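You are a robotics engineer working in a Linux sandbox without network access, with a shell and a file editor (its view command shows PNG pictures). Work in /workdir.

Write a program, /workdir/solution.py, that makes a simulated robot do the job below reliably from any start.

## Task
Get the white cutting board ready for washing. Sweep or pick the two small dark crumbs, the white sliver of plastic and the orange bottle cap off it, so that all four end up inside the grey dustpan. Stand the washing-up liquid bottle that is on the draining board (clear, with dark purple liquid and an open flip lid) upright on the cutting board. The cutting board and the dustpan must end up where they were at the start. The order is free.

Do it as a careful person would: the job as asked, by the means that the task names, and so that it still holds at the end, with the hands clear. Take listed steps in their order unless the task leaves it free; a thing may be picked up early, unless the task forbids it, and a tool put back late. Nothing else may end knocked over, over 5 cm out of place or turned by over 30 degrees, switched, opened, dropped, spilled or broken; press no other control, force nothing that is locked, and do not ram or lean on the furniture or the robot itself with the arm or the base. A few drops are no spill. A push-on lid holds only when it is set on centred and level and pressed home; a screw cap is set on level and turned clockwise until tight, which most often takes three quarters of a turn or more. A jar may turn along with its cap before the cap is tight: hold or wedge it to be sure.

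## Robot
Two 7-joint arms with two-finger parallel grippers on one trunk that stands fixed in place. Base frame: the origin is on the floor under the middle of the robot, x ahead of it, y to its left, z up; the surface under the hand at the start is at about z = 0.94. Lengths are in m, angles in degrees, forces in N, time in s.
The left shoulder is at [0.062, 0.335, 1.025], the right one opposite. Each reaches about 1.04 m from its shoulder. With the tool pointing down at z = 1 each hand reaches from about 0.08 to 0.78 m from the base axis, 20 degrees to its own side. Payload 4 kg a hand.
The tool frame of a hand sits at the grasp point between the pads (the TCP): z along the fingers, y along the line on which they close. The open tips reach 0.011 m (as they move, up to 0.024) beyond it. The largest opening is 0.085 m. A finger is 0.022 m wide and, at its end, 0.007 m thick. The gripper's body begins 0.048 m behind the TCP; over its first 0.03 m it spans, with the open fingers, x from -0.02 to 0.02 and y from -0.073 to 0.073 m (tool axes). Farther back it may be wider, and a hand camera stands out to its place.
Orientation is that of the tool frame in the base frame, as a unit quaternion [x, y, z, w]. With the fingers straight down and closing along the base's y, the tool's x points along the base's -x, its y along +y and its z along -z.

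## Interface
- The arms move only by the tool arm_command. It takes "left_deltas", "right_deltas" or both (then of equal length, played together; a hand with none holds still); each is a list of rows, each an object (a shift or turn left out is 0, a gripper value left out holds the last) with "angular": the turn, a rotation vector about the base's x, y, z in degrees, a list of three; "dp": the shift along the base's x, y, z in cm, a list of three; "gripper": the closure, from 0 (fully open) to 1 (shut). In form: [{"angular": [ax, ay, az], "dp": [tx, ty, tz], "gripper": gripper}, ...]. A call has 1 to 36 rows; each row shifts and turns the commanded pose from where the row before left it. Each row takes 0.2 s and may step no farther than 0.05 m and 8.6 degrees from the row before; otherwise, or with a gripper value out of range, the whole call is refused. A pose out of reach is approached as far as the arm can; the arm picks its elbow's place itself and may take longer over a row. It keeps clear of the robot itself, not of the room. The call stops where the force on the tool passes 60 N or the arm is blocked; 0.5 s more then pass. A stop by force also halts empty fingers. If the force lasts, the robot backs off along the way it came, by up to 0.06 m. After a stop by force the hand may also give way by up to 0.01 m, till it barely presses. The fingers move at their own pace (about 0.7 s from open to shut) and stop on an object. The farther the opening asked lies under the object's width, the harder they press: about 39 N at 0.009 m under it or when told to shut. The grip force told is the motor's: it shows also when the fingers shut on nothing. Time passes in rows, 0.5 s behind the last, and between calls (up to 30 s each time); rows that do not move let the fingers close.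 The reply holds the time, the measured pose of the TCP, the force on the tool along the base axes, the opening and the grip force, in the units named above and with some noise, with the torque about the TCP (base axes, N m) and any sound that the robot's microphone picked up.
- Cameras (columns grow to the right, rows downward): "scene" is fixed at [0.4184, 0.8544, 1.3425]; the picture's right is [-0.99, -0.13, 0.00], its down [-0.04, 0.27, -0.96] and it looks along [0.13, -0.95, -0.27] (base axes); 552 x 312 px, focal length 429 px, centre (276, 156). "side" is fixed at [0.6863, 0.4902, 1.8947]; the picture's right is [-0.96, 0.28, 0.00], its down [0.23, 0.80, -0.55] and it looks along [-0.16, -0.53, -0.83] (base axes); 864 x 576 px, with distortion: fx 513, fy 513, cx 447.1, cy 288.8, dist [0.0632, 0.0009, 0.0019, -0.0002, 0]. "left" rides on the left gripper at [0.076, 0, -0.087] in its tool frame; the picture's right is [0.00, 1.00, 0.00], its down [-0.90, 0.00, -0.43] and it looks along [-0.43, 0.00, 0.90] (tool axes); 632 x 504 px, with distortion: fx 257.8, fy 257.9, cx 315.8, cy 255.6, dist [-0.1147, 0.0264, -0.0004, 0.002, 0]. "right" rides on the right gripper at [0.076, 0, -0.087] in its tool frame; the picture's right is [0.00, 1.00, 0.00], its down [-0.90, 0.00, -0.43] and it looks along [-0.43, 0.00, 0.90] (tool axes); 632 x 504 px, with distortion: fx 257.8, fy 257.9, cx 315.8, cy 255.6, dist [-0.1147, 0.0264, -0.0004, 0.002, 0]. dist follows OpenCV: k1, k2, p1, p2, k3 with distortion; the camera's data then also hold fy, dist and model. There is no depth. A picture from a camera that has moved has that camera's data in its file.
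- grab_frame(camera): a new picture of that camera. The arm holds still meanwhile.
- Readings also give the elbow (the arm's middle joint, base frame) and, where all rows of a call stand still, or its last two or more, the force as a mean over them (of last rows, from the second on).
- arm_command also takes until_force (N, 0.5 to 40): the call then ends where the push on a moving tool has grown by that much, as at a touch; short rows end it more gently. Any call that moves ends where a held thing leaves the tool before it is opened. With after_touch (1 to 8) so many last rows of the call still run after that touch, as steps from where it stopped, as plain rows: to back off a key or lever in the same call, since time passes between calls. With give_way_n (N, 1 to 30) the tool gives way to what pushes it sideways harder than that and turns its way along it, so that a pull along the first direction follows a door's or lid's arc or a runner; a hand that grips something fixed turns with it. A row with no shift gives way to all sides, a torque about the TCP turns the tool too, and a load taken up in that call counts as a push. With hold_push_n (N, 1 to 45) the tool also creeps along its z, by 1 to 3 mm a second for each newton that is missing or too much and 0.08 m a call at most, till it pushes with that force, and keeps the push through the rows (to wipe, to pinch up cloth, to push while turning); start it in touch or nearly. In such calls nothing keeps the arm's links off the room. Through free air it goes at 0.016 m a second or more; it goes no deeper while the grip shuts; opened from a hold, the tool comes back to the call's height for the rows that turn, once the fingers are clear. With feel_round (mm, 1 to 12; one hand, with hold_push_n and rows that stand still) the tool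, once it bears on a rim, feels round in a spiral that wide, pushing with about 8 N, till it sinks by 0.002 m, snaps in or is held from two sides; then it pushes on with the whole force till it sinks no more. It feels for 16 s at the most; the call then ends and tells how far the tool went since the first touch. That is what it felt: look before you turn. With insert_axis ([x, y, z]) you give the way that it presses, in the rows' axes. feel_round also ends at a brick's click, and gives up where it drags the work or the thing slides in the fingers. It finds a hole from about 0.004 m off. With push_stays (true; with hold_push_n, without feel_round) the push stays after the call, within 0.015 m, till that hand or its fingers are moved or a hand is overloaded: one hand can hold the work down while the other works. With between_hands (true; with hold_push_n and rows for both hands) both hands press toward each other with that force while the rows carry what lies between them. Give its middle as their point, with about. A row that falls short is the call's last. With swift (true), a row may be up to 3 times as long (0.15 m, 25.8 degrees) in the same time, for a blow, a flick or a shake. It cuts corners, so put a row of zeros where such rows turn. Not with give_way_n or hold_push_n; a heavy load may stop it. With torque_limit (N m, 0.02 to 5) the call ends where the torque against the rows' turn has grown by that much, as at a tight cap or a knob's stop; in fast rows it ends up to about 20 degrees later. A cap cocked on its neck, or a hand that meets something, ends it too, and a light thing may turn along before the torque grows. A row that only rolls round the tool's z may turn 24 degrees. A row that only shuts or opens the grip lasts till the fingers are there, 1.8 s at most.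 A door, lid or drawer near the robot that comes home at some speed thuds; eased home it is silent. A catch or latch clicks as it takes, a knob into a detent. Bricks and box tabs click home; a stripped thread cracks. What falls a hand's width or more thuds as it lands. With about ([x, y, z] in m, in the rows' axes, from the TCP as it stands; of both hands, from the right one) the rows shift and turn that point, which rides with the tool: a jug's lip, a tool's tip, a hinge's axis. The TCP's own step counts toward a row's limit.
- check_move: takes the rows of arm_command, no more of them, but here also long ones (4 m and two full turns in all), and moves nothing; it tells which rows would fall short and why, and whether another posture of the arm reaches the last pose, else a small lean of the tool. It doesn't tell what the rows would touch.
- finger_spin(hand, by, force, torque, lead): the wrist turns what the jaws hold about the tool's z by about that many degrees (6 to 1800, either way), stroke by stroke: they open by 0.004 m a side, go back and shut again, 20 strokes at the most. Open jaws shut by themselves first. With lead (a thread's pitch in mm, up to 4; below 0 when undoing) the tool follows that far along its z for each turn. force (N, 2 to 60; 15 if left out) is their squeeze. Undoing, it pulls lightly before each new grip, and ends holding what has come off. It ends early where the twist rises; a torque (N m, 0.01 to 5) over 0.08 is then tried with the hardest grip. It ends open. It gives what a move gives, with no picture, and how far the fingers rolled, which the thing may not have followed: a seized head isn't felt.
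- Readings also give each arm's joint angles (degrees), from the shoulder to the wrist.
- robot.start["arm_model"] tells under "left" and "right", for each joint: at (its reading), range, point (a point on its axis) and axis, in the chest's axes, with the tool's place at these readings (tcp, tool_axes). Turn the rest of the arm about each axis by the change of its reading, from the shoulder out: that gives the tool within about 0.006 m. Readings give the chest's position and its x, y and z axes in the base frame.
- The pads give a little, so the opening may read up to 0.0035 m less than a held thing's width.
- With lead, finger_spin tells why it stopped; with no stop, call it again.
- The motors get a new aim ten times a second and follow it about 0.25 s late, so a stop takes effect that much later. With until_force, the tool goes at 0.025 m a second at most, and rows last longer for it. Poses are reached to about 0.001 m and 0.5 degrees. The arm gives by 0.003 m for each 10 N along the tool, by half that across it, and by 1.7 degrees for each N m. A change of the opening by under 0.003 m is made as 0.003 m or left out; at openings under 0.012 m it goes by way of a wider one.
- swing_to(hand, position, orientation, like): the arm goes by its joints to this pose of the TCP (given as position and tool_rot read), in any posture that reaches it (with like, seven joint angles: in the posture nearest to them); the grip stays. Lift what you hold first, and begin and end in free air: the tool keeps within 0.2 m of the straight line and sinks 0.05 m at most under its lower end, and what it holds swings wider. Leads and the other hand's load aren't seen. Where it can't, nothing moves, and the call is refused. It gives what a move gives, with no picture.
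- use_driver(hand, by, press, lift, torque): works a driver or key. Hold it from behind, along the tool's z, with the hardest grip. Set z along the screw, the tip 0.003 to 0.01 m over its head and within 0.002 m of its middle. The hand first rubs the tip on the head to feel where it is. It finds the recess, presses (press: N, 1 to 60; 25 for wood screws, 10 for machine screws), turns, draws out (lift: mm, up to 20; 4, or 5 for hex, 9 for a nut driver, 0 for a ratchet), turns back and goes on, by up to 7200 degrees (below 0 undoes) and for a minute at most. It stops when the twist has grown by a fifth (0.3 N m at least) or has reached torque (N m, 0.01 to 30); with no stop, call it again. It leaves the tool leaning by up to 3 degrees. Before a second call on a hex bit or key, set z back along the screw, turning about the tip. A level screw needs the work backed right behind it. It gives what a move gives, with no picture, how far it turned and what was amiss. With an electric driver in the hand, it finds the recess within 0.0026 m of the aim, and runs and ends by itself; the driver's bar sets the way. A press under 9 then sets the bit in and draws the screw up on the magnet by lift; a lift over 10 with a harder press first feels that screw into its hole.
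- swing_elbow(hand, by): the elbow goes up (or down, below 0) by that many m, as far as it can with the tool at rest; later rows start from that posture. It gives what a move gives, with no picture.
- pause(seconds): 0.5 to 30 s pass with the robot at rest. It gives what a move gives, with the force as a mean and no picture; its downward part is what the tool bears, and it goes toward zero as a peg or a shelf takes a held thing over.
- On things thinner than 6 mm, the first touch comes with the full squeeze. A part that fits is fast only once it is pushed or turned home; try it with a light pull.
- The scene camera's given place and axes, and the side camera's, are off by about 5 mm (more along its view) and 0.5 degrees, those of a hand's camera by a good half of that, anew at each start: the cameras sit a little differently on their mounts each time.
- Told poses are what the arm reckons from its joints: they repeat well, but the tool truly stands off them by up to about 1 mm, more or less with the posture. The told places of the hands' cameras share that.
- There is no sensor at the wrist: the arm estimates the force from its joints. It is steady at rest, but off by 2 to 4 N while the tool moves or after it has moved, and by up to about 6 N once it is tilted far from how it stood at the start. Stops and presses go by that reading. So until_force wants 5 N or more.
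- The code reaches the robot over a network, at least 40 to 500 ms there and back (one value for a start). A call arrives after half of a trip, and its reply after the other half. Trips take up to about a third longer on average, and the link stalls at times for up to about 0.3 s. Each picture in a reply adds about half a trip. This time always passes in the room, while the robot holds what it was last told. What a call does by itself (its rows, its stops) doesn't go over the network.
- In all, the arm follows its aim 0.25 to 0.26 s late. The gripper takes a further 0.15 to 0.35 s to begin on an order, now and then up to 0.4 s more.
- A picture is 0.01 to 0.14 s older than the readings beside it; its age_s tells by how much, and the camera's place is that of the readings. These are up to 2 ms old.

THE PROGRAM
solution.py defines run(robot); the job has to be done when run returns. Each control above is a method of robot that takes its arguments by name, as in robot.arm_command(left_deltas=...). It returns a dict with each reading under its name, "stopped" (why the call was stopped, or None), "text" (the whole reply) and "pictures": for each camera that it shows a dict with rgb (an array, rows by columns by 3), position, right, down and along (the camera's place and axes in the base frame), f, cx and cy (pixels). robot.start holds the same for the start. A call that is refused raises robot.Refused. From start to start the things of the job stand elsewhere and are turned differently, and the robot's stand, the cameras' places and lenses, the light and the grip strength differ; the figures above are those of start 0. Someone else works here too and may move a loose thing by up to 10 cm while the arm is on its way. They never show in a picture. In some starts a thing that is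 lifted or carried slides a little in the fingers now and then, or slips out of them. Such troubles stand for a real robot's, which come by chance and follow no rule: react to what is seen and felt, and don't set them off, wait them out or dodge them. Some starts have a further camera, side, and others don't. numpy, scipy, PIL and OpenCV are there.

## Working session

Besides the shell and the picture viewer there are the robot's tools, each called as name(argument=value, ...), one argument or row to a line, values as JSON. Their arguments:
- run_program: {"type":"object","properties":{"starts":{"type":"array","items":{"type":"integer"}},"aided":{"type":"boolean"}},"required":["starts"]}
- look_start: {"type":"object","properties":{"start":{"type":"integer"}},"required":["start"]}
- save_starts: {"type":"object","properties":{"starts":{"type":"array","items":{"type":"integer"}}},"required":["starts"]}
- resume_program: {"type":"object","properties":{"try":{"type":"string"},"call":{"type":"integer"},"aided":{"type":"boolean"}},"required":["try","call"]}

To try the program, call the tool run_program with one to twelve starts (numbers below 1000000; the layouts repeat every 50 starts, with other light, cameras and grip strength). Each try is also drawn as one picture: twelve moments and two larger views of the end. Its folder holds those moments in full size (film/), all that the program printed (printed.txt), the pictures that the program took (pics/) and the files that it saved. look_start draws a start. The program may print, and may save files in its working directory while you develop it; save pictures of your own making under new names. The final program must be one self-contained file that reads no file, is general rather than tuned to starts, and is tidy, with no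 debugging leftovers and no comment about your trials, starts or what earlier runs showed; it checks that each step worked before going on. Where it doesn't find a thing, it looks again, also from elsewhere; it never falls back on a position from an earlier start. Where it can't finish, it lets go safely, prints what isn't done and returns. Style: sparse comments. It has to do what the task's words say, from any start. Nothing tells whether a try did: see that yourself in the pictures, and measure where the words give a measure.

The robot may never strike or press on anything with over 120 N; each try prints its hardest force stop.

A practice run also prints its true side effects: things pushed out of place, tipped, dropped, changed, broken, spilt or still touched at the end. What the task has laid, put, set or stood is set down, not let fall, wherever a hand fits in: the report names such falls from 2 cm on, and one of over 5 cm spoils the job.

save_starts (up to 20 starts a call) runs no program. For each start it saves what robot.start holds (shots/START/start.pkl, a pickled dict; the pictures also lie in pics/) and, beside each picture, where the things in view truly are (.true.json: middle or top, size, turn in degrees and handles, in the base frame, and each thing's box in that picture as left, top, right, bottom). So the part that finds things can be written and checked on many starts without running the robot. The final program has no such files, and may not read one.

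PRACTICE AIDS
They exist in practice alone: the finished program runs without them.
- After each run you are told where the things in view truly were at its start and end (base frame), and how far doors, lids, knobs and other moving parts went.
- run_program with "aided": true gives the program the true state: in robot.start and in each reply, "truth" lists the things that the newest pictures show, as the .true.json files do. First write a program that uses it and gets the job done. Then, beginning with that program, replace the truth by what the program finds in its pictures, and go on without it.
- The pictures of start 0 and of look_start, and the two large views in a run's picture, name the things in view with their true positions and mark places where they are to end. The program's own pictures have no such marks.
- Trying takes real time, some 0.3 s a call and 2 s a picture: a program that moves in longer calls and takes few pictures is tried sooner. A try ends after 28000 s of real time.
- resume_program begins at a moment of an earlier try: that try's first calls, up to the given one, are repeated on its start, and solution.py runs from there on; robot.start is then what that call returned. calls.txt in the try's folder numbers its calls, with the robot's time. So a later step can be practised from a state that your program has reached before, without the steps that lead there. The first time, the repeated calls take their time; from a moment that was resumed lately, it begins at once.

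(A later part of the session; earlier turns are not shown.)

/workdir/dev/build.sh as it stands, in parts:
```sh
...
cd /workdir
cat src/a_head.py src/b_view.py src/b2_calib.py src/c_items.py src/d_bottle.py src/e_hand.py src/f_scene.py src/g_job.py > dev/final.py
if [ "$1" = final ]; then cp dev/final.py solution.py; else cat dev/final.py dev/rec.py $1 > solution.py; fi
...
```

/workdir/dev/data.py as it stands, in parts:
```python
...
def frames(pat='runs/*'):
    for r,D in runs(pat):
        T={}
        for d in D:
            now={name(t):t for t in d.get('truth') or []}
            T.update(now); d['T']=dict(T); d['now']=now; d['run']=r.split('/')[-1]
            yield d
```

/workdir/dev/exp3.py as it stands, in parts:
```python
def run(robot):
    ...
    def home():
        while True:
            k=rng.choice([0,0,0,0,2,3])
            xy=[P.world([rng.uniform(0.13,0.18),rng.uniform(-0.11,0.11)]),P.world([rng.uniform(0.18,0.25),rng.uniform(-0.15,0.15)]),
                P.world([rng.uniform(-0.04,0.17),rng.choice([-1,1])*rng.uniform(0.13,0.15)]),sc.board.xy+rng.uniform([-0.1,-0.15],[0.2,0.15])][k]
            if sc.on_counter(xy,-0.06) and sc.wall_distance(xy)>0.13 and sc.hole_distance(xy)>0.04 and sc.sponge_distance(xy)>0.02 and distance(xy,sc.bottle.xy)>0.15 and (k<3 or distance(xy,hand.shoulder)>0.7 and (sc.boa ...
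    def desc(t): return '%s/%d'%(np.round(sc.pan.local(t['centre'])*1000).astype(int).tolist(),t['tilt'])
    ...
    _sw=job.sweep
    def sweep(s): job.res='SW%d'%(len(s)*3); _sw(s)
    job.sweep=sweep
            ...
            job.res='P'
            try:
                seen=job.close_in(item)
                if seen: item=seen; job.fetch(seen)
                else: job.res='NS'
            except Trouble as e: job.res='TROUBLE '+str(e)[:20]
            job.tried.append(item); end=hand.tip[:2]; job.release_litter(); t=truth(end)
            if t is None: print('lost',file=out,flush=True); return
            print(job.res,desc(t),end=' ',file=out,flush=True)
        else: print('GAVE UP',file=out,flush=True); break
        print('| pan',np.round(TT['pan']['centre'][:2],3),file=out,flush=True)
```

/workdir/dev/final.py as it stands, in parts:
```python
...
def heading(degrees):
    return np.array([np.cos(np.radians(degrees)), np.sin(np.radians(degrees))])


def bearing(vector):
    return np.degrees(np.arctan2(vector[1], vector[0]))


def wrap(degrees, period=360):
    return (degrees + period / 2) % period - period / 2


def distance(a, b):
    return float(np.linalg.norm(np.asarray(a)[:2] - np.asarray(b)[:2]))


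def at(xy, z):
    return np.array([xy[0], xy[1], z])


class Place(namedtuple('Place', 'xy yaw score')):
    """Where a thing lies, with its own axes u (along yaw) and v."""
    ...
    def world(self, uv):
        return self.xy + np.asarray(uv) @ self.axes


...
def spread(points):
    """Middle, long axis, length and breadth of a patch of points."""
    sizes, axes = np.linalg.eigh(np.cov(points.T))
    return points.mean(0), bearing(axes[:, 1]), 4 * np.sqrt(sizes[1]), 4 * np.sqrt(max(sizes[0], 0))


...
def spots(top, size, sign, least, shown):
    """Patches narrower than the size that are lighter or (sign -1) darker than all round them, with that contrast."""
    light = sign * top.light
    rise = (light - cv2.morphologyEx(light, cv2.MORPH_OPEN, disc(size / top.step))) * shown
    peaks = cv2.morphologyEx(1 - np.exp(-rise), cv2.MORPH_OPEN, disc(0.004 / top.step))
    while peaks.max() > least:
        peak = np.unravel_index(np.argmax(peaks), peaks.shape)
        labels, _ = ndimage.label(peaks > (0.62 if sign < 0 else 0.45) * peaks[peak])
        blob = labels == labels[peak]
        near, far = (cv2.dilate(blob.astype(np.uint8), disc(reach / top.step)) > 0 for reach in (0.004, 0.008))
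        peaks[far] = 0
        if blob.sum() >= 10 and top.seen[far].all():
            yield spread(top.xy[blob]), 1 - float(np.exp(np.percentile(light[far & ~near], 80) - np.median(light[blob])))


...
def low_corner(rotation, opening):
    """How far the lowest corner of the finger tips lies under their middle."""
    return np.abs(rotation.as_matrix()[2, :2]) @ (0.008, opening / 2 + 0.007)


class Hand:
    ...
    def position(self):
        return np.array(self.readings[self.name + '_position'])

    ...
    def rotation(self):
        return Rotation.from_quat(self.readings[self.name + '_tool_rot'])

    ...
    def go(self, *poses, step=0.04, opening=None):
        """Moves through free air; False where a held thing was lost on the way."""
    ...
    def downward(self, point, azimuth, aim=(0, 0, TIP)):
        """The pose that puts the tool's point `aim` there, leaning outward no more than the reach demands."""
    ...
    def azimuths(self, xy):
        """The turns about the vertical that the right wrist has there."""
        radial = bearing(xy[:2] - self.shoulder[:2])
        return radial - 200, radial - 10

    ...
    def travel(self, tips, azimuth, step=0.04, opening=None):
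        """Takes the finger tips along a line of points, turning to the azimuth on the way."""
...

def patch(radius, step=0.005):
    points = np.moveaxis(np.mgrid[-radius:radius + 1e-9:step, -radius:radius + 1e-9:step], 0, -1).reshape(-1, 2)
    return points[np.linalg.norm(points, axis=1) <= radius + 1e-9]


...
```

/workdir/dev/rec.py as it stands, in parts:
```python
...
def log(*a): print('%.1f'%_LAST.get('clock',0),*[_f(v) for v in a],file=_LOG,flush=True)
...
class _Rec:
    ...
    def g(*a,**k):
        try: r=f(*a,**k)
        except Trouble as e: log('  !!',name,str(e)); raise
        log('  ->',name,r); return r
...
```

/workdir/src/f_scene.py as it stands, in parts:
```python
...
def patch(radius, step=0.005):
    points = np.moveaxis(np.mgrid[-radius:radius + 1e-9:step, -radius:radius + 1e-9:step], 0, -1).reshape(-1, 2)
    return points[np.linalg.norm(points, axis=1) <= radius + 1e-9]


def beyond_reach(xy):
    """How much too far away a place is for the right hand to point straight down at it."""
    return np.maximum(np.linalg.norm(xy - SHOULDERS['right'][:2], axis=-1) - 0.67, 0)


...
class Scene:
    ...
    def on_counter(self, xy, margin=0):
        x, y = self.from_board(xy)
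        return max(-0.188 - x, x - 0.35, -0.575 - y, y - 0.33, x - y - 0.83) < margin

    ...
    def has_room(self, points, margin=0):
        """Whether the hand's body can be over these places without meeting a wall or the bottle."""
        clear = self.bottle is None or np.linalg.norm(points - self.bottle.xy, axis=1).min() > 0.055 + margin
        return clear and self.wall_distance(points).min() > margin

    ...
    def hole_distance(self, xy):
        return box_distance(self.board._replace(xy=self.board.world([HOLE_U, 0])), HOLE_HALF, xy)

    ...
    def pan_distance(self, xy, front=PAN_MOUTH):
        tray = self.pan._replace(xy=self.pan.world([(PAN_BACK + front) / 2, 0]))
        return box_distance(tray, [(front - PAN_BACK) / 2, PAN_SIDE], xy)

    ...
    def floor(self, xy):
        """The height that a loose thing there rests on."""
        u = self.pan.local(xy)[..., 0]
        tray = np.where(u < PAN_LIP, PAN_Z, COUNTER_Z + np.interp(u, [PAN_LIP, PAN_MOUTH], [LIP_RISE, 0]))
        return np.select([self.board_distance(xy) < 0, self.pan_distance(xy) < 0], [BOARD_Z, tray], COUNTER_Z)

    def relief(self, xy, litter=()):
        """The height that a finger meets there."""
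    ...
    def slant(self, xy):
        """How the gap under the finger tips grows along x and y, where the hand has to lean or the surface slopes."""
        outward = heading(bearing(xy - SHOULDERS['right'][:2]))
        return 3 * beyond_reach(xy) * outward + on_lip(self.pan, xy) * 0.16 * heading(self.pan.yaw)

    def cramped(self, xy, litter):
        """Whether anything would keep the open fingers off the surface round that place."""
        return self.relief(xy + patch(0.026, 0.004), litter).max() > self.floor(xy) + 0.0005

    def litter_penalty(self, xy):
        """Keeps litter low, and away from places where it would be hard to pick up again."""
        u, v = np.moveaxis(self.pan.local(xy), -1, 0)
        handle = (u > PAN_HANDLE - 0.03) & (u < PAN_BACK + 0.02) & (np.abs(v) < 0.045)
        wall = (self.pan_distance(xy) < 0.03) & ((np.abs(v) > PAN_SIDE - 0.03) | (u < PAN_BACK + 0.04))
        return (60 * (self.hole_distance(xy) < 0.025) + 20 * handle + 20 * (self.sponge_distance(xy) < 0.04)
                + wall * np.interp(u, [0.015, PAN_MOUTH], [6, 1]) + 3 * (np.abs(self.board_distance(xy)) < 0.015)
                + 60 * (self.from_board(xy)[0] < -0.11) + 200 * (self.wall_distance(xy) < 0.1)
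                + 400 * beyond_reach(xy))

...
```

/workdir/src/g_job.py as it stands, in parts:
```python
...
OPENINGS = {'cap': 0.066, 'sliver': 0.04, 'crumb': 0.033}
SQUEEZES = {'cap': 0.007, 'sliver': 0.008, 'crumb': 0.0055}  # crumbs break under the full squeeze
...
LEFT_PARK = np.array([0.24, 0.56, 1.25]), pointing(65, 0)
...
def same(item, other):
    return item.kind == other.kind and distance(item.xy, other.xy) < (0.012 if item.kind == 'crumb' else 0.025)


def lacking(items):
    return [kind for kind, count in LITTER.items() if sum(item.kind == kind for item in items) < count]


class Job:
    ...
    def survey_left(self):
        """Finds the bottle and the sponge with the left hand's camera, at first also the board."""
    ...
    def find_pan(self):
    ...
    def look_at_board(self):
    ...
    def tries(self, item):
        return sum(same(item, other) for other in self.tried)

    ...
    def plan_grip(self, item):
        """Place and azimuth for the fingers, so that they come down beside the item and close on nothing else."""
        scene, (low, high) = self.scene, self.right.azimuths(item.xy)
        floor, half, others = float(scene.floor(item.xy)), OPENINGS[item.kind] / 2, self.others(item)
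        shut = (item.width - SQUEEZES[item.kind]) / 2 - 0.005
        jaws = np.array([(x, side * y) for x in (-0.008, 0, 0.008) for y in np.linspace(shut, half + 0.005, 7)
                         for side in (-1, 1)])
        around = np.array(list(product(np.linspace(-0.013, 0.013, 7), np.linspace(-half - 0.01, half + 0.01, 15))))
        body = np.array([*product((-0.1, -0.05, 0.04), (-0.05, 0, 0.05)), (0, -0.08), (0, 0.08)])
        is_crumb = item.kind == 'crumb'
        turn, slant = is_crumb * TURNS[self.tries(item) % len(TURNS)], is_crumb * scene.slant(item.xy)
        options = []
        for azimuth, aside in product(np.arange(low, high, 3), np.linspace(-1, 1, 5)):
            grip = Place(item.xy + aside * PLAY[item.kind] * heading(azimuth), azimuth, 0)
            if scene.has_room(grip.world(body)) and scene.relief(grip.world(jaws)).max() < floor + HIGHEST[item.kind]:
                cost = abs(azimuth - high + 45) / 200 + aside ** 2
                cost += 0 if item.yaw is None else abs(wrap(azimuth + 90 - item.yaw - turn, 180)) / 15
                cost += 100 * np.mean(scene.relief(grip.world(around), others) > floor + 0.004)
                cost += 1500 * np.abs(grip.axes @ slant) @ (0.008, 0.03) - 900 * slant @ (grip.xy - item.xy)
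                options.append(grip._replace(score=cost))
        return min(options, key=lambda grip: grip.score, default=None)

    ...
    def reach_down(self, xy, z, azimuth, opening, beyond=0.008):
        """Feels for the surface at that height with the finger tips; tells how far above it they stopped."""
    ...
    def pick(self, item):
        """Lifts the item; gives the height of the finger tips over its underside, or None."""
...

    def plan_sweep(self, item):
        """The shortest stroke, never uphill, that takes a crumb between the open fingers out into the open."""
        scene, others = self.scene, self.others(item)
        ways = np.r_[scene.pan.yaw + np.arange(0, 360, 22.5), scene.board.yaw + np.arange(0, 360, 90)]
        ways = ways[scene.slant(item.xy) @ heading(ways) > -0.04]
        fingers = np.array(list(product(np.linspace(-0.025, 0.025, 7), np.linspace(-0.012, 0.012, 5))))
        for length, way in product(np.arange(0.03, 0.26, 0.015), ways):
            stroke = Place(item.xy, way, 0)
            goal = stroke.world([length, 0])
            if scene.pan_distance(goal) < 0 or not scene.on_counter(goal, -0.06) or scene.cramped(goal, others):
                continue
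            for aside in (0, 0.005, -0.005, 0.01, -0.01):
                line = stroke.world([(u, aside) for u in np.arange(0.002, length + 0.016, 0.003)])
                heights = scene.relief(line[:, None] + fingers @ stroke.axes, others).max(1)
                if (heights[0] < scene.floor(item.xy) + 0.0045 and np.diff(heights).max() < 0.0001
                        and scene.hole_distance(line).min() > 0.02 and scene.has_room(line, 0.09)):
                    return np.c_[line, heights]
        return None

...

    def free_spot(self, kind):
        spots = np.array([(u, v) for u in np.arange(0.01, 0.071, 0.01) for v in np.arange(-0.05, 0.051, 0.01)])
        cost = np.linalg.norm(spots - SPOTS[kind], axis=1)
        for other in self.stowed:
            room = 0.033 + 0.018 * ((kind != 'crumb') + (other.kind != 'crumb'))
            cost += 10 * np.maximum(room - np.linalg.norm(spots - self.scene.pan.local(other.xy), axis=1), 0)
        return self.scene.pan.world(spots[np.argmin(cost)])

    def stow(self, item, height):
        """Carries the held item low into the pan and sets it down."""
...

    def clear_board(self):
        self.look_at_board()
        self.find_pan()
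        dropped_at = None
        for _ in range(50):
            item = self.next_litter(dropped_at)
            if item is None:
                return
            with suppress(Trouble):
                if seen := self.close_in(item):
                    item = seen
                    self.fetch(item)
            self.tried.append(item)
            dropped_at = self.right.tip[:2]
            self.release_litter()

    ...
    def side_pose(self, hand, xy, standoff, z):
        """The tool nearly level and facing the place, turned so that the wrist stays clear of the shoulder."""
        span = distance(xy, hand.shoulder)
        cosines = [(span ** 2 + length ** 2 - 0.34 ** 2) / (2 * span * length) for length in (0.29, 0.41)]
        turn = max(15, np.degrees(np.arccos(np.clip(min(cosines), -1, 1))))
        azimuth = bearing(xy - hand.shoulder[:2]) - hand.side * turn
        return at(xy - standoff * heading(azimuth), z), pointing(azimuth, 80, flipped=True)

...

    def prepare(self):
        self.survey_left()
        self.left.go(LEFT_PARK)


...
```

```bash
cd /workdir; cat > dev/first.py <<'E'
import sys,re,glob,numpy as np
rows=[]
for r in sorted(sum([glob.glob('runs/%s_*'%a) for a in sys.argv[1:]],[])):
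    L=open(r+'/log.txt').read().splitlines(); seen=set()
    for i,l in enumerate(L):
        m=re.search(r'-> close_in \(crumb,\[(\S+) (\S+)\],(\S+),(\S+),',l)
        if not m: continue
        x,y,yaw,w=map(float,m.groups()); 
        if abs(y+0.02)>0.25 or y<-0.05: continue
        who='big' if w>0.0148 else 'small'
        if who in seen: continue
        seen.add(who); z=None; gs=[]; az=None
        for k in L[i+1:i+16]:
            a=re.search(r'plan_grip \(\[.*\],(\S+),',k)
            if a: az=float(a.group(1))
            a=re.search(r'(pick|reach_down) r \[(\S+) (\S+) (\S+)\] w (\S+) g(\d+)',k)
            if a and 'as much as' in k: z=float(a.group(4))
            elif a and z: gs.append('%d/%s'%(float(a.group(5))*1000,a.group(6)))
            if '-> pick' in k: res=k.split()[-1]; break
        rows.append((who,np.hypot(x-0.062,y+0.335),r[5:],z,az,gs,res))
for who in('big','small'):
    R=sorted(r for r in rows if r[0]==who)
    for rr in sorted({round(r[1],2) for r in R}):
        Q=[r for r in R if round(r[1],2)==rr]
        print(who,rr,'n',len(Q),'z',np.round([1000*(r[3]-0.975) for r in Q],1).tolist(),'lastg',[r[5][-1].split('/')[1] for r in Q],'FAIL',[(r[2],r[4],r[5]) for r in Q if r[6]=='None'])
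E
python dev/first.py 011 012 013 014 020 021; sed -n '/#48 /,/#52 /p' runs/021_start201/log.txt | cut -c1-170
```

```text
85.4 #48 pic13 clear_board.close_in
85.4   -> litter_in ((crumb,[0.5313 0.1390],64.461,0.017,0.667),(crumb,[0.5109 0.0778],93.915,0.013,0.545))
85.4   -> close_in (crumb,[0.5313 0.1390],64.461,0.017,0.667)
85.4   -> plan_grip ([0.5313 0.1390],-25.714,0.092)
87.1 #49 pick.reach_down r [0.5305 0.1388 1.0026] w 0.033 g0 F [0.7, 1.5, 1.5] J [45, 54, 2, 29, -2, 95, 110] 
91.4 #50 pick.reach_down r [0.5304 0.1381 0.9749] w 0.033 g0 F [-0.7, 1.3, 1.3] J [45, 53, 1, 35, -1, 89, 110] STOP  the force on the tool changed by as much as was asked
93.0 #51 fetch.pick r [0.5309 0.1381 0.9767] w 0.013 g3 F [-0.6, 0.9, 1.4] J [45, 53, 1, 35, -1, 89, 110] 
96.0 #52 fetch.pick r [0.5304 0.1380 0.9796] w 0.010 g9 F [-1.5, 0.9, 1.0] J [45, 53, 1, 35, -1, 89, 110] STOP  the held thing left the tool; the commanded pose is now thTraceback (most recent call last):
  File "/workdir/dev/first.py", line 25, in <module>
    print(who,rr,'n',len(Q),'z',np.round([1000*(r[3]-0.975) for r in Q],1).tolist(),'lastg',[r[5][-1].split('/')[1] for r in Q],'FAIL',[(r[2],r[4],r[5]) for r in Q if r[6]=='None'])
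                                                ~~~~^~~~~~
TypeError: unsupported operand type(s) for -: 'NoneType' and 'float'
```

```bash
cd /workdir; sed -i "s/if a and 'as much as' in k: z=float(a.group(4))/if a and 'as much as' in k: z=float(a.group(4)); z2=None/; s/elif a and z: gs.append(/elif a and z: z2=z2 or float(a.group(4)); gs.append(/; s/rows.append((who,np.hypot(x-0.062,y+0.335),r\[5:\],z,az,gs,res))/if z: rows.append((who,np.hypot(x-0.062,y+0.335),r[5:],z,az,gs,res,z2))/; s/'z',np.round(\[1000\*(r\[3\]-0.975) for r in Q\],1).tolist()/'z',' '.join('%.1f>%.1f'%(1000*(r[3]-0.975),1000*(r[7]-0.975)) for r in Q[:14])/; s/'lastg',\[r\[5\]\[-1\].split('\/')\[1\] for r in Q\]/'g',' '.join(r[5][-1].split('\/')[1] for r in Q)/" dev/first.py; python dev/first.py 012 013 014 020 021;  grep -A1 "as much as" runs/021_start201/log.txt | grep -E "pick" | sed -E 's/J \[[^]]*\].*//' | cut -c1-110 | head -24
```

```text
big 0.56 n 8 z -0.9>0.2 -1.2>-0.4 -1.0>-0.1 -0.2>0.6 -1.0>-0.2 -0.7>0.2 -0.7>0.7 -0.8>0.4 g 15 10 12 11 16 17 11 12 FAIL []
big 0.6 n 8 z -0.7>0.4 -0.8>0.1 -1.0>-0.2 -1.2>-0.2 -1.0>0.1 -0.9>0.4 -0.9>0.1 -0.2>1.0 g 12 11 14 8 13 10 16 11 FAIL []
big 0.63 n 3 z -0.7>0.1 -1.4>-0.3 -0.4>0.8 g 14 16 11 FAIL []
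big 0.64 n 1 z -1.0>0.3 g 19 FAIL []
big 0.67 n 2 z -0.1>1.7 0.0>1.0 g 3 10 FAIL [('021_start201', -25.714, ['13/3', '10/9', '8/3'])]
small 0.5 n 2 z -0.7>0.3 -1.1>-0.4 g 19 12 FAIL []
small 0.51 n 6 z -0.9>0.3 -0.4>0.8 -0.8>0.4 -0.5>0.4 -0.9>0.2 -1.2>-0.1 g 15 11 12 18 16 22 FAIL []
small 0.54 n 7 z -0.5>0.5 -1.1>-0.1 -0.9>0.4 -0.8>-0.2 -0.9>0.4 -0.9>0.0 -1.0>0.4 g 12 10 13 18 16 17 16 FAIL []
small 0.55 n 1 z -0.2>1.1 g 13 FAIL []
small 0.58 n 4 z -0.3>0.8 -0.8>0.1 -0.8>0.2 -1.4>-0.1 g 16 21 18 20 FAIL []
small 0.61 n 2 z -0.8>0.2 -1.0>0.2 g 12 21 FAIL []
57.9 #33 pick.reach_down r [0.5183 0.0021 0.9735] w 0.040 g0 F [-0.1, 0.1, 1.3] 
59.9 #34 fetch.pick r [0.5180 0.0021 0.9752] w 0.019 g30 F [-0.1, 1.1, 3.4] 
91.4 #50 pick.reach_down r [0.5304 0.1381 0.9749] w 0.033 g0 F [-0.7, 1.3, 1.3] 
93.0 #51 fetch.pick r [0.5309 0.1381 0.9767] w 0.013 g3 F [-0.6, 0.9, 1.4] 
121.6 #64 pick.reach_down r [0.5407 0.1775 0.9763] w 0.033 g1 F [-1.5, 1.4, 0.4] 
123.3 #65 fetch.pick r [0.5411 0.1777 0.9781] w 0.012 g4 F [0.3, 0.9, 2.5] 
145.5 #77 pick.reach_down r [0.5116 0.0795 0.9740] w 0.033 g0 F [-0.3, 1.4, 1.5] 
147.6 #78 fetch.pick r [0.5119 0.0793 0.9752] w 0.011 g21 F [-0.5, 0.1, 1.7] 
179.3 #95 pick.reach_down r [0.5394 0.1759 0.9773] w 0.034 g0 F [-0.6, 1.4, 1.1] 
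180.6 #96 fetch.pick r [0.5394 0.1758 0.9771] w 0.012 g0 F [0.3, 1.7, 0.5] 
204.8 #109 pick.reach_down r [0.5542 0.1855 0.9767] w 0.033 g0 F [-0.6, 2.3, 0.8] 
206.1 #110 fetch.pick r [0.5542 0.1854 0.9773] w 0.013 g0 F [-0.5, 2.1, -1.0] 
239.3 #125 pick.reach_down r [0.5536 0.1863 0.9768] w 0.033 g0 F [-1.2, 1.9, -1.1] 
240.6 #126 fetch.pick r [0.5536 0.1864 0.9772] w 0.011 g0 F [-0.2, 1.7, 0.3] 
264.9 #139 pick.reach_down r [0.5635 0.1917 0.9768] w 0.033 g0 F [-2.1, 2.1, 2.3] 
266.2 #140 fetch.pick r [0.5637 0.1917 0.9773] w 0.013 g0 F [-0.2, 2.1, -0.4] 
292.7 #153 pick.reach_down r [0.5613 0.1917 0.9773] w 0.033 g0 F [-2.0, 1.1, -0.4] 
294.2 #154 fetch.pick r [0.5615 0.1917 0.9776] w 0.011 g0 F [-0.2, 1.1, 0.0] 
318.7 #167 pick.reach_down r [0.5646 0.1953 0.9770] w 0.034 g0 F [-1.2, 1.5, -0.2] 
320.0 #168 fetch.pick r [0.5645 0.1953 0.9775] w 0.014 g0 F [-0.6, 1.5, 1.2] 
346.1 #181 pick.reach_down r [0.5622 0.1953 0.9772] w 0.034 g0 F [-0.8, 2.4, 0.5] 
347.4 #182 fetch.pick r [0.5624 0.1952 0.9775] w 0.010 g0 F [0.0, 2.0, 0.0] 
371.6 #195 pick.reach_down r [0.5659 0.2017 0.9773] w 0.033 g0 F [-1.1, 1.7, 0.2] 
373.0 #196 fetch.pick r [0.5658 0.2018 0.9777] w 0.012 g0 F [-1.3, 2.3, 0.5] 
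```

```bash
cd /workdir; python - <<'E'
p='src/f_scene.py'; s=open(p).read()
a=s.index('    def cramped('); b=s.index('    def litter_penalty')
s=s[:a]+'''    def roomy(self, xy, litter):
        """Whether the open fingers can come down all round that place."""
        return (self.pan_distance(xy) > 0 and self.on_counter(xy, -0.06)
                and self.relief(xy + patch(0.026, 0.004), litter).max() < self.floor(xy) + 0.0005)

    def handy(self, xy, litter):
        return beyond_reach(xy) < 0.005 and self.roomy(xy, litter)

'''+s[b:]
open(p,'w').write(s)

p='src/g_job.py'; s=open(p).read()
a=s.index('    def plan_sweep('); b=s.index('    def free_spot(')
s=s[:a]+'''    def plan_sweep(self, item, will_do):
        """The shortest stroke, never uphill, that takes a crumb to a place that will do, with its opening; or None."""
        scene, others = self.scene, self.others(item)
        ways = np.r_[scene.pan.yaw + np.arange(0, 360, 22.5), scene.board.yaw + np.arange(0, 360, 90)]
        for length, way in product(np.arange(0.03, 0.26, 0.015), ways):
            stroke = Place(item.xy, way, 0)
            if not will_do(stroke.world([length, 0]), others):
                continue
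            # The lowest finger edge pushes: the inside of the rear finger, or the outside of the shut pair.
            opening, edge = (OPENINGS['crumb'], -0.0165) if scene.slant(item.xy) @ heading(way) > -0.02 else (0.002, 0.008)
            fingers = np.array(list(product(np.linspace(-1, 1, 7) * (opening / 2 + 0.0085), np.linspace(-0.012, 0.012, 5))))
            for aside in (0, 0.005, -0.005, 0.01, -0.01):
                line = stroke.world([(u - edge, aside) for u in np.arange(-0.0145, length, 0.003)])
                heights = scene.relief(line[:, None] + fingers @ stroke.axes, others).max(1)
                if (heights[0] < scene.floor(item.xy) + 0.0045 and np.diff(heights).max() < 0.0001
                        and scene.hole_distance(line).min() > 0.02 and scene.has_room(line, 0.07)):
                    return np.c_[line, heights], opening
        return None

    def sweep(self, stroke, opening):
        hand, way = self.right, bearing(stroke[-1] - stroke[0])
        middle = np.mean(hand.azimuths(stroke.mean(0)))
        azimuth = middle + wrap(way + 90 - middle, 180)
        height = self.reach_down(stroke[0], stroke[0, 2], azimuth, opening)
        if height < 0.003:
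            tips = stroke + [0, 0, max(height, 0) + 0.0012]
            tips[:, 2] += [low_corner(hand.downward(tip, azimuth)[1], opening) for tip in tips]
            hand.travel([*tips, tips[-1] + at(-0.006 * heading(way), 0.006)], azimuth, step=0.008)

    def fetch(self, item):
        """One try at getting the item into the pan; a crumb in an awkward place is first swept out of it."""
        if item.kind == 'crumb' and self.tries(item) % 3 < 2:
            for will_do in (self.scene.handy, self.scene.roomy):
                if will_do(item.xy, self.others(item)):
                    break
                if plan := self.plan_sweep(item, will_do):
                    return self.sweep(*plan)
        height = self.pick(item)
        if height is not None:
            self.stow(item, height)

'''+s[b:]
open(p,'w').write(s)
p='dev/exp3.py'; s=open(p).read()
s=s.replace("rng.choice([0,0,0,0,2,3])","rng.choice([0,3,3,3,3,1])").replace("def sweep(s): job.res='SW%d'%(len(s)*3); _sw(s)","def sweep(s,o): job.res='%s%d'%('SW' if o<0.01 else 'RK',len(s)*3); _sw(s,o)")
s=s.replace("print(job.res,desc(t),end","print(job.res,desc(t),'r%.2f'%distance(t['centre'],hand.shoulder),end")
open(p,'w').write(s)
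E
dev/build.sh dev/exp3.py
```

```text
(no output)
```

run_program(
  starts=[201,57,79,123],
  aided=true,
)

```text
start 201: the program ran to its end; ended at 304 s after 196 calls; force stops 0; side effects: none; picture: runs/022_start201/film.png
truly, at the start (base frame, m): crumb middle [0.533, 0.14, 0.954], turned -90.0 degrees; dustpan middle [0.552, -0.321, 0.972], turned 3.0 degrees; crumb middle [0.511, 0.08, 0.954], turned -90.0 degrees; plastic scrap middle [0.52, 0.0, 0.955], turned -90.0 degrees; plant feed bottle cap middle [0.61, 0.11, 0.963], turned -90.0 degrees; washing-up liquid bottle middle [0.716, 0.248, 1.041], turned 64.0 degrees; plastic board middle [0.55, 0.08, 0.945], turned -90.0 degrees; washing-up liquid bottle cap middle [0.716, 0.248, 1.143], turned 64.0 degrees; washing-up liquid bottle flip lid middle [0.742, 0.235, 1.146], turned to 176.0 degrees (shut 0.0, open 185.0)
truly, at the end (base frame, m): crumb middle [0.533, 0.14, 0.954], turned -90.0 degrees; dustpan middle [0.552, -0.321, 0.972], turned 3.0 degrees; crumb middle [0.701, 0.108, 0.942], turned -7.0 degrees; plastic scrap middle [0.52, 0.0, 0.955], turned -90.0 degrees; plant feed bottle cap middle [0.61, 0.11, 0.963], turned -90.0 degrees; washing-up liquid bottle middle [0.716, 0.248, 1.041], turned 64.0 degrees; plastic board middle [0.55, 0.08, 0.945], turned -90.0 degrees; washing-up liquid bottle cap middle [0.716, 0.248, 1.143], turned 64.0 degrees; washing-up liquid bottle flip lid middle [0.742, 0.235, 1.146], turned to 176.0 degrees (shut 0.0, open 185.0); sponge middle [0.76, 0.08, 0.956]; kitchen light switch middle [0.935, 0.091, 1.281], turned to 5.0 degrees (shut -5.0, open 5.0)
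truly, parts that move: washing-up liquid bottle flip lid turns from 0 (shut) to 185 (open) degrees: 176 at the start, 176 to 176 on the way, 176 at the end; kitchen light switch turns from -5 (shut) to 5 (open) degrees: 5 at the start, 5 to 5 on the way, 5 at the end

start 57: the program ran to its end; ended at 656 s after 374 calls; force stops 0; side effects: none; picture: runs/022_start57/film.png
truly, at the start (base frame, m): crumb middle [0.532, 0.14, 0.954], turned -90.0 degrees; dustpan middle [0.591, -0.297, 0.972], turned 104.0 degrees; crumb middle [0.511, 0.08, 0.954], turned -90.0 degrees; plastic scrap middle [0.519, 0.0, 0.955], turned -90.0 degrees; plant feed bottle cap middle [0.61, 0.11, 0.963], turned -90.0 degrees; washing-up liquid bottle middle [0.815, 0.275, 1.041], turned -10.0 degrees; plastic board middle [0.55, 0.08, 0.945], turned -90.0 degrees
truly, at the end (base frame, m): crumb middle [0.583, -0.257, 0.947], turned -88.0 degrees; dustpan middle [0.6, -0.313, 0.972], turned 100.0 degrees; crumb middle [0.511, 0.081, 0.954], turned -90.0 degrees; plastic scrap middle [0.52, 0.001, 0.955], turned -90.0 degrees; plant feed bottle cap middle [0.61, 0.11, 0.963], turned -90.0 degrees; washing-up liquid bottle middle [0.815, 0.275, 1.041], turned -10.0 degrees; plastic board middle [0.55, 0.08, 0.945], turned -90.0 degrees; sponge middle [0.76, 0.08, 0.956]
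truly, parts that move: washing-up liquid bottle flip lid turns from 0 (shut) to 185 (open) degrees: 176 at the start, 176 to 176 on the way, 176 at the end; kitchen light switch turns from -5 (shut) to 5 (open) degrees: 5 at the start, 5 to 5 on the way, 5 at the end

start 79: the program ran to its end; ended at 99 s after 67 calls; force stops 0; side effects: none; picture: runs/022_start79/film.png
truly, at the start (base frame, m): crumb middle [0.532, 0.09, 0.954], turned -90.0 degrees; dustpan middle [0.674, -0.355, 0.972], turned -99.0 degrees; crumb middle [0.511, 0.03, 0.954], turned -90.0 degrees; plastic scrap middle [0.519, -0.05, 0.955], turned -90.0 degrees; plant feed bottle cap middle [0.61, 0.06, 0.963], turned -90.0 degrees; washing-up liquid bottle middle [0.85, 0.155, 1.041], turned 27.0 degrees; plastic board middle [0.55, 0.03, 0.945], turned -90.0 degrees
truly, at the end (base frame, m): crumb middle [0.533, 0.09, 0.954], turned -90.0 degrees; dustpan middle [0.674, -0.355, 0.972], turned -99.0 degrees; crumb middle [0.712, 0.062, 0.943], turned 38.0 degrees; plastic scrap middle [0.52, -0.05, 0.955], turned -90.0 degrees; plant feed bottle cap middle [0.61, 0.06, 0.963], turned -90.0 degrees; washing-up liquid bottle middle [0.85, 0.155, 1.041], turned 27.0 degrees; plastic board middle [0.55, 0.03, 0.945], turned -90.0 degrees; sponge middle [0.76, 0.03, 0.956]; washing-up liquid bottle flip lid middle [0.863, 0.129, 1.146], turned to 176.0 degrees (shut 0.0, open 185.0); washing-up liquid bottle cap middle [0.85, 0.155, 1.143], turned 27.0 degrees; kitchen light switch middle [0.935, 0.041, 1.281], turned to 5.0 degrees (shut -5.0, open 5.0)
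truly, parts that move: washing-up liquid bottle flip lid turns from 0 (shut) to 185 (open) degrees: 176 at the start, 176 to 176 on the way, 176 at the end; kitchen light switch turns from -5 (shut) to 5 (open) degrees: 5 at the start, 5 to 5 on the way, 5 at the end

start 123: the program ran to its end; ended at 676 s after 331 calls; force stops 1, the hardest at 60 N; side effects: none; picture: runs/022_start123/film.png
truly, at the start (base frame, m): crumb middle [0.532, 0.09, 0.954], turned -90.0 degrees; dustpan middle [0.614, -0.362, 0.972], turned 15.0 degrees; crumb middle [0.511, 0.03, 0.954], turned -90.0 degrees; plastic scrap middle [0.519, -0.05, 0.955], turned -90.0 degrees; plant feed bottle cap middle [0.61, 0.06, 0.963], turned -90.0 degrees; washing-up liquid bottle middle [0.715, 0.196, 1.041], turned 16.0 degrees; plastic board middle [0.55, 0.03, 0.945], turned -90.0 degrees; washing-up liquid bottle cap middle [0.715, 0.196, 1.143], turned 16.0 degrees; washing-up liquid bottle flip lid middle [0.723, 0.168, 1.146], turned to 176.0 degrees (shut 0.0, open 185.0)
truly, at the end (base frame, m): crumb middle [0.532, 0.09, 0.954], turned -90.0 degrees; dustpan middle [0.609, -0.365, 0.972], turned 15.0 degrees; crumb middle [0.84, -0.375, 0.942], turned -63.0 degrees; plastic scrap middle [0.519, -0.05, 0.955], turned -90.0 degrees; plant feed bottle cap middle [0.61, 0.06, 0.963], turned -90.0 degrees; washing-up liquid bottle middle [0.715, 0.196, 1.041], turned 16.0 degrees; plastic board middle [0.55, 0.03, 0.945], turned -90.0 degrees; sponge middle [0.76, 0.03, 0.956]
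truly, parts that move: washing-up liquid bottle flip lid turns from 0 (shut) to 185 (open) degrees: 176 at the start, 176 to 176 on the way, 176 at the end; kitchen light switch turns from -5 (shut) to 5 (open) degrees: 5 at the start, 5 to 5 on the way, 5 at the end
```

```bash
cd /workdir; for s in 201 57 79 123; do echo == $s; cut -c1-380 runs/022_start$s/exp.txt; done
```

```text
== 201
small took 1 r0.78  [174, 422]/31 P [174, 422]/31 r0.78 P [174, 422]/31 r0.78 P [174, 422]/31 r0.78 P [174, 422]/31 r0.78 P [174, 422]/31 r0.78 P [174, 422]/31 r0.78 P [174, 422]/31 r0.78 P [174, 422]/31 r0.78 P [174, 422]/31 r0.78 P [174, 422]/31 r0.78 P [174, 422]/31 r0.78 P [174, 422]/31 r0.78 P [174, 422]/31 r0.78 P [174, 422]/31 r0.78 GAVE UP
== 57
big took 1 r0.48  [172, 54]/5 RK45 [200, 48]/5 r0.49 P [38, 0]/4 r0.53 | pan [ 0.591 -0.297]
big took 1 r0.77 board [454, -155]/5 SW120 [464, -123]/5 r0.75 SW90 [437, -51]/5 r0.67 P [405, -53]/133 r0.66 P [40, 1]/133 r0.52 | pan [ 0.591 -0.297]
big took 1 r0.65 board [213, -119]/5 P [40, -1]/5 r0.53 | pan [ 0.591 -0.302]
big took 2 r0.73  [200, -200]/162 SW75 [197, -145]/162 r0.68 SW135 [197, -27]/162 r0.56 P [195, -29]/162 r0.56 P [191, -24]/133 r0.56 P [36, -6]/161 r0.53 | pan [ 0.595 -0.305]
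big took 1 r0.52  [42, 8]/161 | pan [ 0.595 -0.309]
big took 3 r0.50  [166, 26]/162 RK45 [193, 26]/162 r0.51 P [193, 17]/162 r0.52 RK45 [215, 38]/162 r0.50 P [223, 48]/4 r0.49 RK45 [218, 79]/4 r0.46 P [39, -1]/4 r0.53 | pan [ 0.6   -0.313]
== 79
small took 1 r0.76  [-417, -29]/146 P [-417, -29]/146 r0.76 P [-417, -29]/146 r0.76 P [-417, -29]/146 r0.76 P [-417, -29]/146 r0.76 P [-417, -29]/146 r0.76 P [-417, -29]/146 r0.76 P [-417, -29]/146 r0.76 P [-417, -29]/146 r0.76 P [-417, -29]/146 r0.76 P [-417, -29]/146 r0.76 P [-417, -29]/146 r0.76 P [-417, -29]/146 r0.76 P [-417, -29]/146 r0.76 P [-417, -29]/146 r0.76 GAVE UP
== 123
small took 1 r0.75  [188, -56]/173 RK45 [199, -56]/173 r0.76 P [33, 5]/174 r0.58 | pan [ 0.614 -0.362]
small took 1 r0.70  [167, 56]/2 RK45 [189, 56]/2 r0.72 RK45 [212, 54]/2 r0.75 SW195 [218, 65]/173 r0.75 SW210 [220, 78]/173 r0.75 P [225, 78]/173 r0.76 SW135 [140, 160]/173 r0.67 P [140, 161]/173 r0.67 P [41, 0]/173 r0.59 | pan [ 0.609 -0.364]
small took 1 r0.74  [161, -91]/41 RK45 [185, -89]/33 r0.76 RK45 [190, -87]/33 r0.76 RK45 [201, -85]/33 r0.77 P [203, -82]/33 r0.77 P [205, -82]/33 r0.77 P [206, -81]/33 r0.77 P [207, -79]/33 r0.77 P [209, -78]/33 r0.78 P [210, -76]/33 r0.78 P [211, -75]/33 r0.78 P [211, -73]/33 r0.78 P [212, -71]/33 r0.78 P [213, -71]/33 r0.78 P [214, -70]/33 r0.78 GAVE UP
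```

```bash
cd /workdir; cat dev/data.py | head -30; python - <<'E'
import sys,glob,pickle,numpy as np; sys.path.insert(0,'dev')
from data import *
n=0
for r in sorted(glob.glob('runs/01[0-4]_*')+glob.glob('runs/02[01]_*')):
    try: F=list(frames(r))
    except Exception as e: continue
    n+=1; first={}; touched=set(); out=[]
    for d in F:
        for k,t in d['T'].items():
            if k not in first: first[k]=t
            dd=np.linalg.norm(np.subtract(t['centre'],first[k]['centre'])[:2])
            if dd>0.012 and k not in touched:
                touched.add(k)
                if dd<0.13: out.append((k,round(dd,3),d['tag'],d['n']))
    out=[o for o in out if 'carry' not in o[2]]
    if out: print(r,out)
print(n)
E
```

```text
import pickle,glob,numpy as np,os
def runs(pat='runs/*'):
    for r in sorted(glob.glob(pat)):
        if os.path.exists(r+'/data.pkl'): yield r,pickle.load(open(r+'/data.pkl','rb'))
def name(t):
    n=t['name']
    if n=='crumb': n='big' if t['size'][0]>0.0145 else 'small'
    return {'plastic scrap':'sliver','plant feed bottle cap':'cap','dustpan':'pan','plastic board':'board','washing-up liquid bottle':'bottle'}.get(n,n)
def frames(pat='runs/*'):
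    for r,D in runs(pat):
        T={}
        for d in D:
            now={name(t):t for t in d.get('truth') or []}
            T.update(now); d['T']=dict(T); d['now']=now; d['run']=r.split('/')[-1]
            yield d
runs/012_start51 [('sliver', np.float64(0.12), 'look_into_pan.look_down', 55)]
runs/014_start118 [('sliver', np.float64(0.107), 'look_into_pan.look_down', 51)]
runs/014_start121 [('sliver', np.float64(0.111), 'look_into_pan.look_down', 34)]
runs/014_start124 [('big', np.float64(0.024), 'look_into_pan.look_down', 59)]
runs/014_start128 [('sliver', np.float64(0.094), 'look_into_pan.look_down', 55)]
runs/020_start163 [('small', np.float64(0.104), 'look_into_pan.look_down', 96)]
runs/020_start168 [('sliver', np.float64(0.117), 'look_into_pan.look_down', 51), ('small', np.float64(0.105), 'look_into_pan.look_down', 111)]
runs/020_start170 [('big', np.float64(0.079), 'look_into_pan.look_down', 50)]
runs/020_start173 [('sliver', np.float64(0.117), 'look_into_pan.look_down', 51), ('big', np.float64(0.052), 'look_into_pan.look_down', 80)]
runs/020_start178 [('sliver', np.float64(0.098), 'look_into_pan.look_down', 51), ('small', np.float64(0.106), 'look_into_pan.look_down', 109)]
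runs/021_start201 [('big', np.float64(0.037), 'look_into_pan.look_down', 58)]
59
```

```bash
cd /workdir; python - <<'E'
p='src/g_job.py'; s=open(p).read()
s=s.replace('''            opening, edge = (OPENINGS['crumb'], -0.0165) if scene.slant(item.xy) @ heading(way) > -0.02 else (0.002, 0.008)
            fingers = np.array(list(product(np.linspace(-1, 1, 7) * (opening / 2 + 0.0085), np.linspace(-0.012, 0.012, 5))))
''','''            raking = scene.slant(item.xy) @ heading(way) > -0.02
            opening, edge = (OPENINGS['crumb'], -OPENINGS['crumb'] / 2) if raking else (0.002, 0.008)
            fingers = grid(0.0085 + opening / 2, 0.012)
''')
s=s.replace("around = np.array(list(product(np.linspace(-0.013, 0.013, 7), np.linspace(-half - 0.01, half + 0.01, 15))))","around = grid(0.013, half + 0.01)")
s=s.replace('''        jaws = np.array([(x, side * y) for x in (-0.008, 0, 0.008) for y in np.linspace(shut, half + 0.005, 7)
                         for side in (-1, 1)])
        around = grid(0.013, half + 0.01)
''','''        jaws, around = grid(0.008, half + 0.005), grid(0.013, half + 0.01)
        jaws = jaws[np.abs(jaws[:, 1]) > (item.width - SQUEEZES[item.kind]) / 2 - 0.007]
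''')
s=s.replace('''        shut = (item.width - SQUEEZES[item.kind]) / 2 - 0.005
''','')
a=s.index('    def prepare(')
s=s[:a]+'''    # ------------------------------------------------------------ the whole

    def prepare(self):
        self.survey_left()
        self.left.go(LEFT_PARK)
        self.look_at_board()
        self.find_pan()

    def report(self):
        for kind in lacking(self.stowed):
            print(f'Not done: a {kind} is not seen in the dustpan.')
        if not self.bottle_stands:
            print('Not done: the bottle is not seen standing on the cutting board.')


def run(robot):
    job = Job(robot)
    for step in (job.prepare, job.clear_board, job.stand_bottle):
        try:
            step()
        except (Trouble, robot.Refused) as trouble:
            print('Trouble:', trouble)
            if job.scene.pan is None:
                break
    job.report()
'''
s=s.replace('''    def clear_board(self):
        self.look_at_board()
        self.find_pan()
''','''    def clear_board(self):
''')
open(p,'w').write(s)
p='src/f_scene.py'; s=open(p).read()
s=s.replace('''def patch(radius, step=0.005):
    points = np.moveaxis(np.mgrid[-radius:radius + 1e-9:step, -radius:radius + 1e-9:step], 0, -1).reshape(-1, 2)
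    return points[np.linalg.norm(points, axis=1) <= radius + 1e-9]
''','''def grid(half_u, half_v, step=0.005):
    """Points that cover a rectangle up to its rim."""
    us, vs = (np.linspace(-half, half, int(np.ceil(2 * half / step)) + 1) for half in (half_u, half_v))
    return np.array(list(product(us, vs)))


def patch(radius, step=0.005):
    points = grid(radius, radius, step)
    return points[np.linalg.norm(points, axis=1) <= radius + 1e-9]
''')
open(p,'w').write(s)
p='src/c_items.py'; s=open(p).read()
s=s.replace('''            yield spread(top.xy[blob]), 1 - float(np.exp(np.percentile(light[far & ~near], 80) - np.median(light[blob])))
''','''            drop = np.percentile(light[far & ~near], 80) - np.median(light[blob])
            yield spread(top.xy[blob]), 1 - float(np.exp(drop))
''')
open(p,'w').write(s)
E
cat > dev/move.py <<'E'

# ======== dev: shift what the program believes, as if someone had moved the thing ========
_rng=None; _did=set()
def _off(job):
    global _rng
    _rng=_rng or np.random.default_rng(int(job.robot.start['pictures']['left']['rgb'].sum())%10000)
    return heading(_rng.uniform(0,360))*_rng.uniform(0.04,0.1)
_ci=Job.close_in
def _close_in(self,item):
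    o=_off(self)
    if item.kind not in _did:
        _did.add(item.kind); log('!! SHIFT',item.kind,o); self.loose=[i for i in self.loose if not same(i,item)]; item=item._replace(xy=item.xy+o)
    return _ci(self,item)
Job.close_in=_close_in
_st=Job.stow
def _stow(self,item,h):
    o=_off(self)
    if 'pan' not in _did and _rng.random()<0.4:
        _did.add('pan'); log('!! SHIFT pan',item.kind,o); self.scene.pan=self.scene.pan._replace(xy=self.scene.pan.xy+o)
    return _st(self,item,h)
Job.stow=_stow
_tl=Job.turn_level
def _turn(self,hand):
    o=_off(self); log('!! SHIFT bottle',o); self.scene.bottle=self.scene.bottle._replace(xy=self.scene.bottle.xy+o); return _tl(self,hand)
Job.turn_level=_turn
_gb=Job.grip_bottle
def _grip(self,hand):
    if 'b2' not in _did:
        _did.add('b2'); o=_off(self); a=heading(bearing(hand.rotation.apply([0,0,1])))
        if o@a>0.03: o=o-a*(o@a-0.03)
        hand.go(self.side_pose(hand,self.scene.bottle.xy+o,0.13,hand.position[2])); log('!! SHIFT bottle2',o)
        self.scene.bottle=self.scene.bottle._replace(xy=self.scene.bottle.xy+o)
    return _gb(self,hand)
Job.grip_bottle=_grip
E
dev/build.sh dev/move.py; awk 'length>120{print FILENAME": "FNR}' src/*.py; python -m pyflakes dev/final.py 2>&1 | head
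```

```text
python3.13: No module named pyflakes
```

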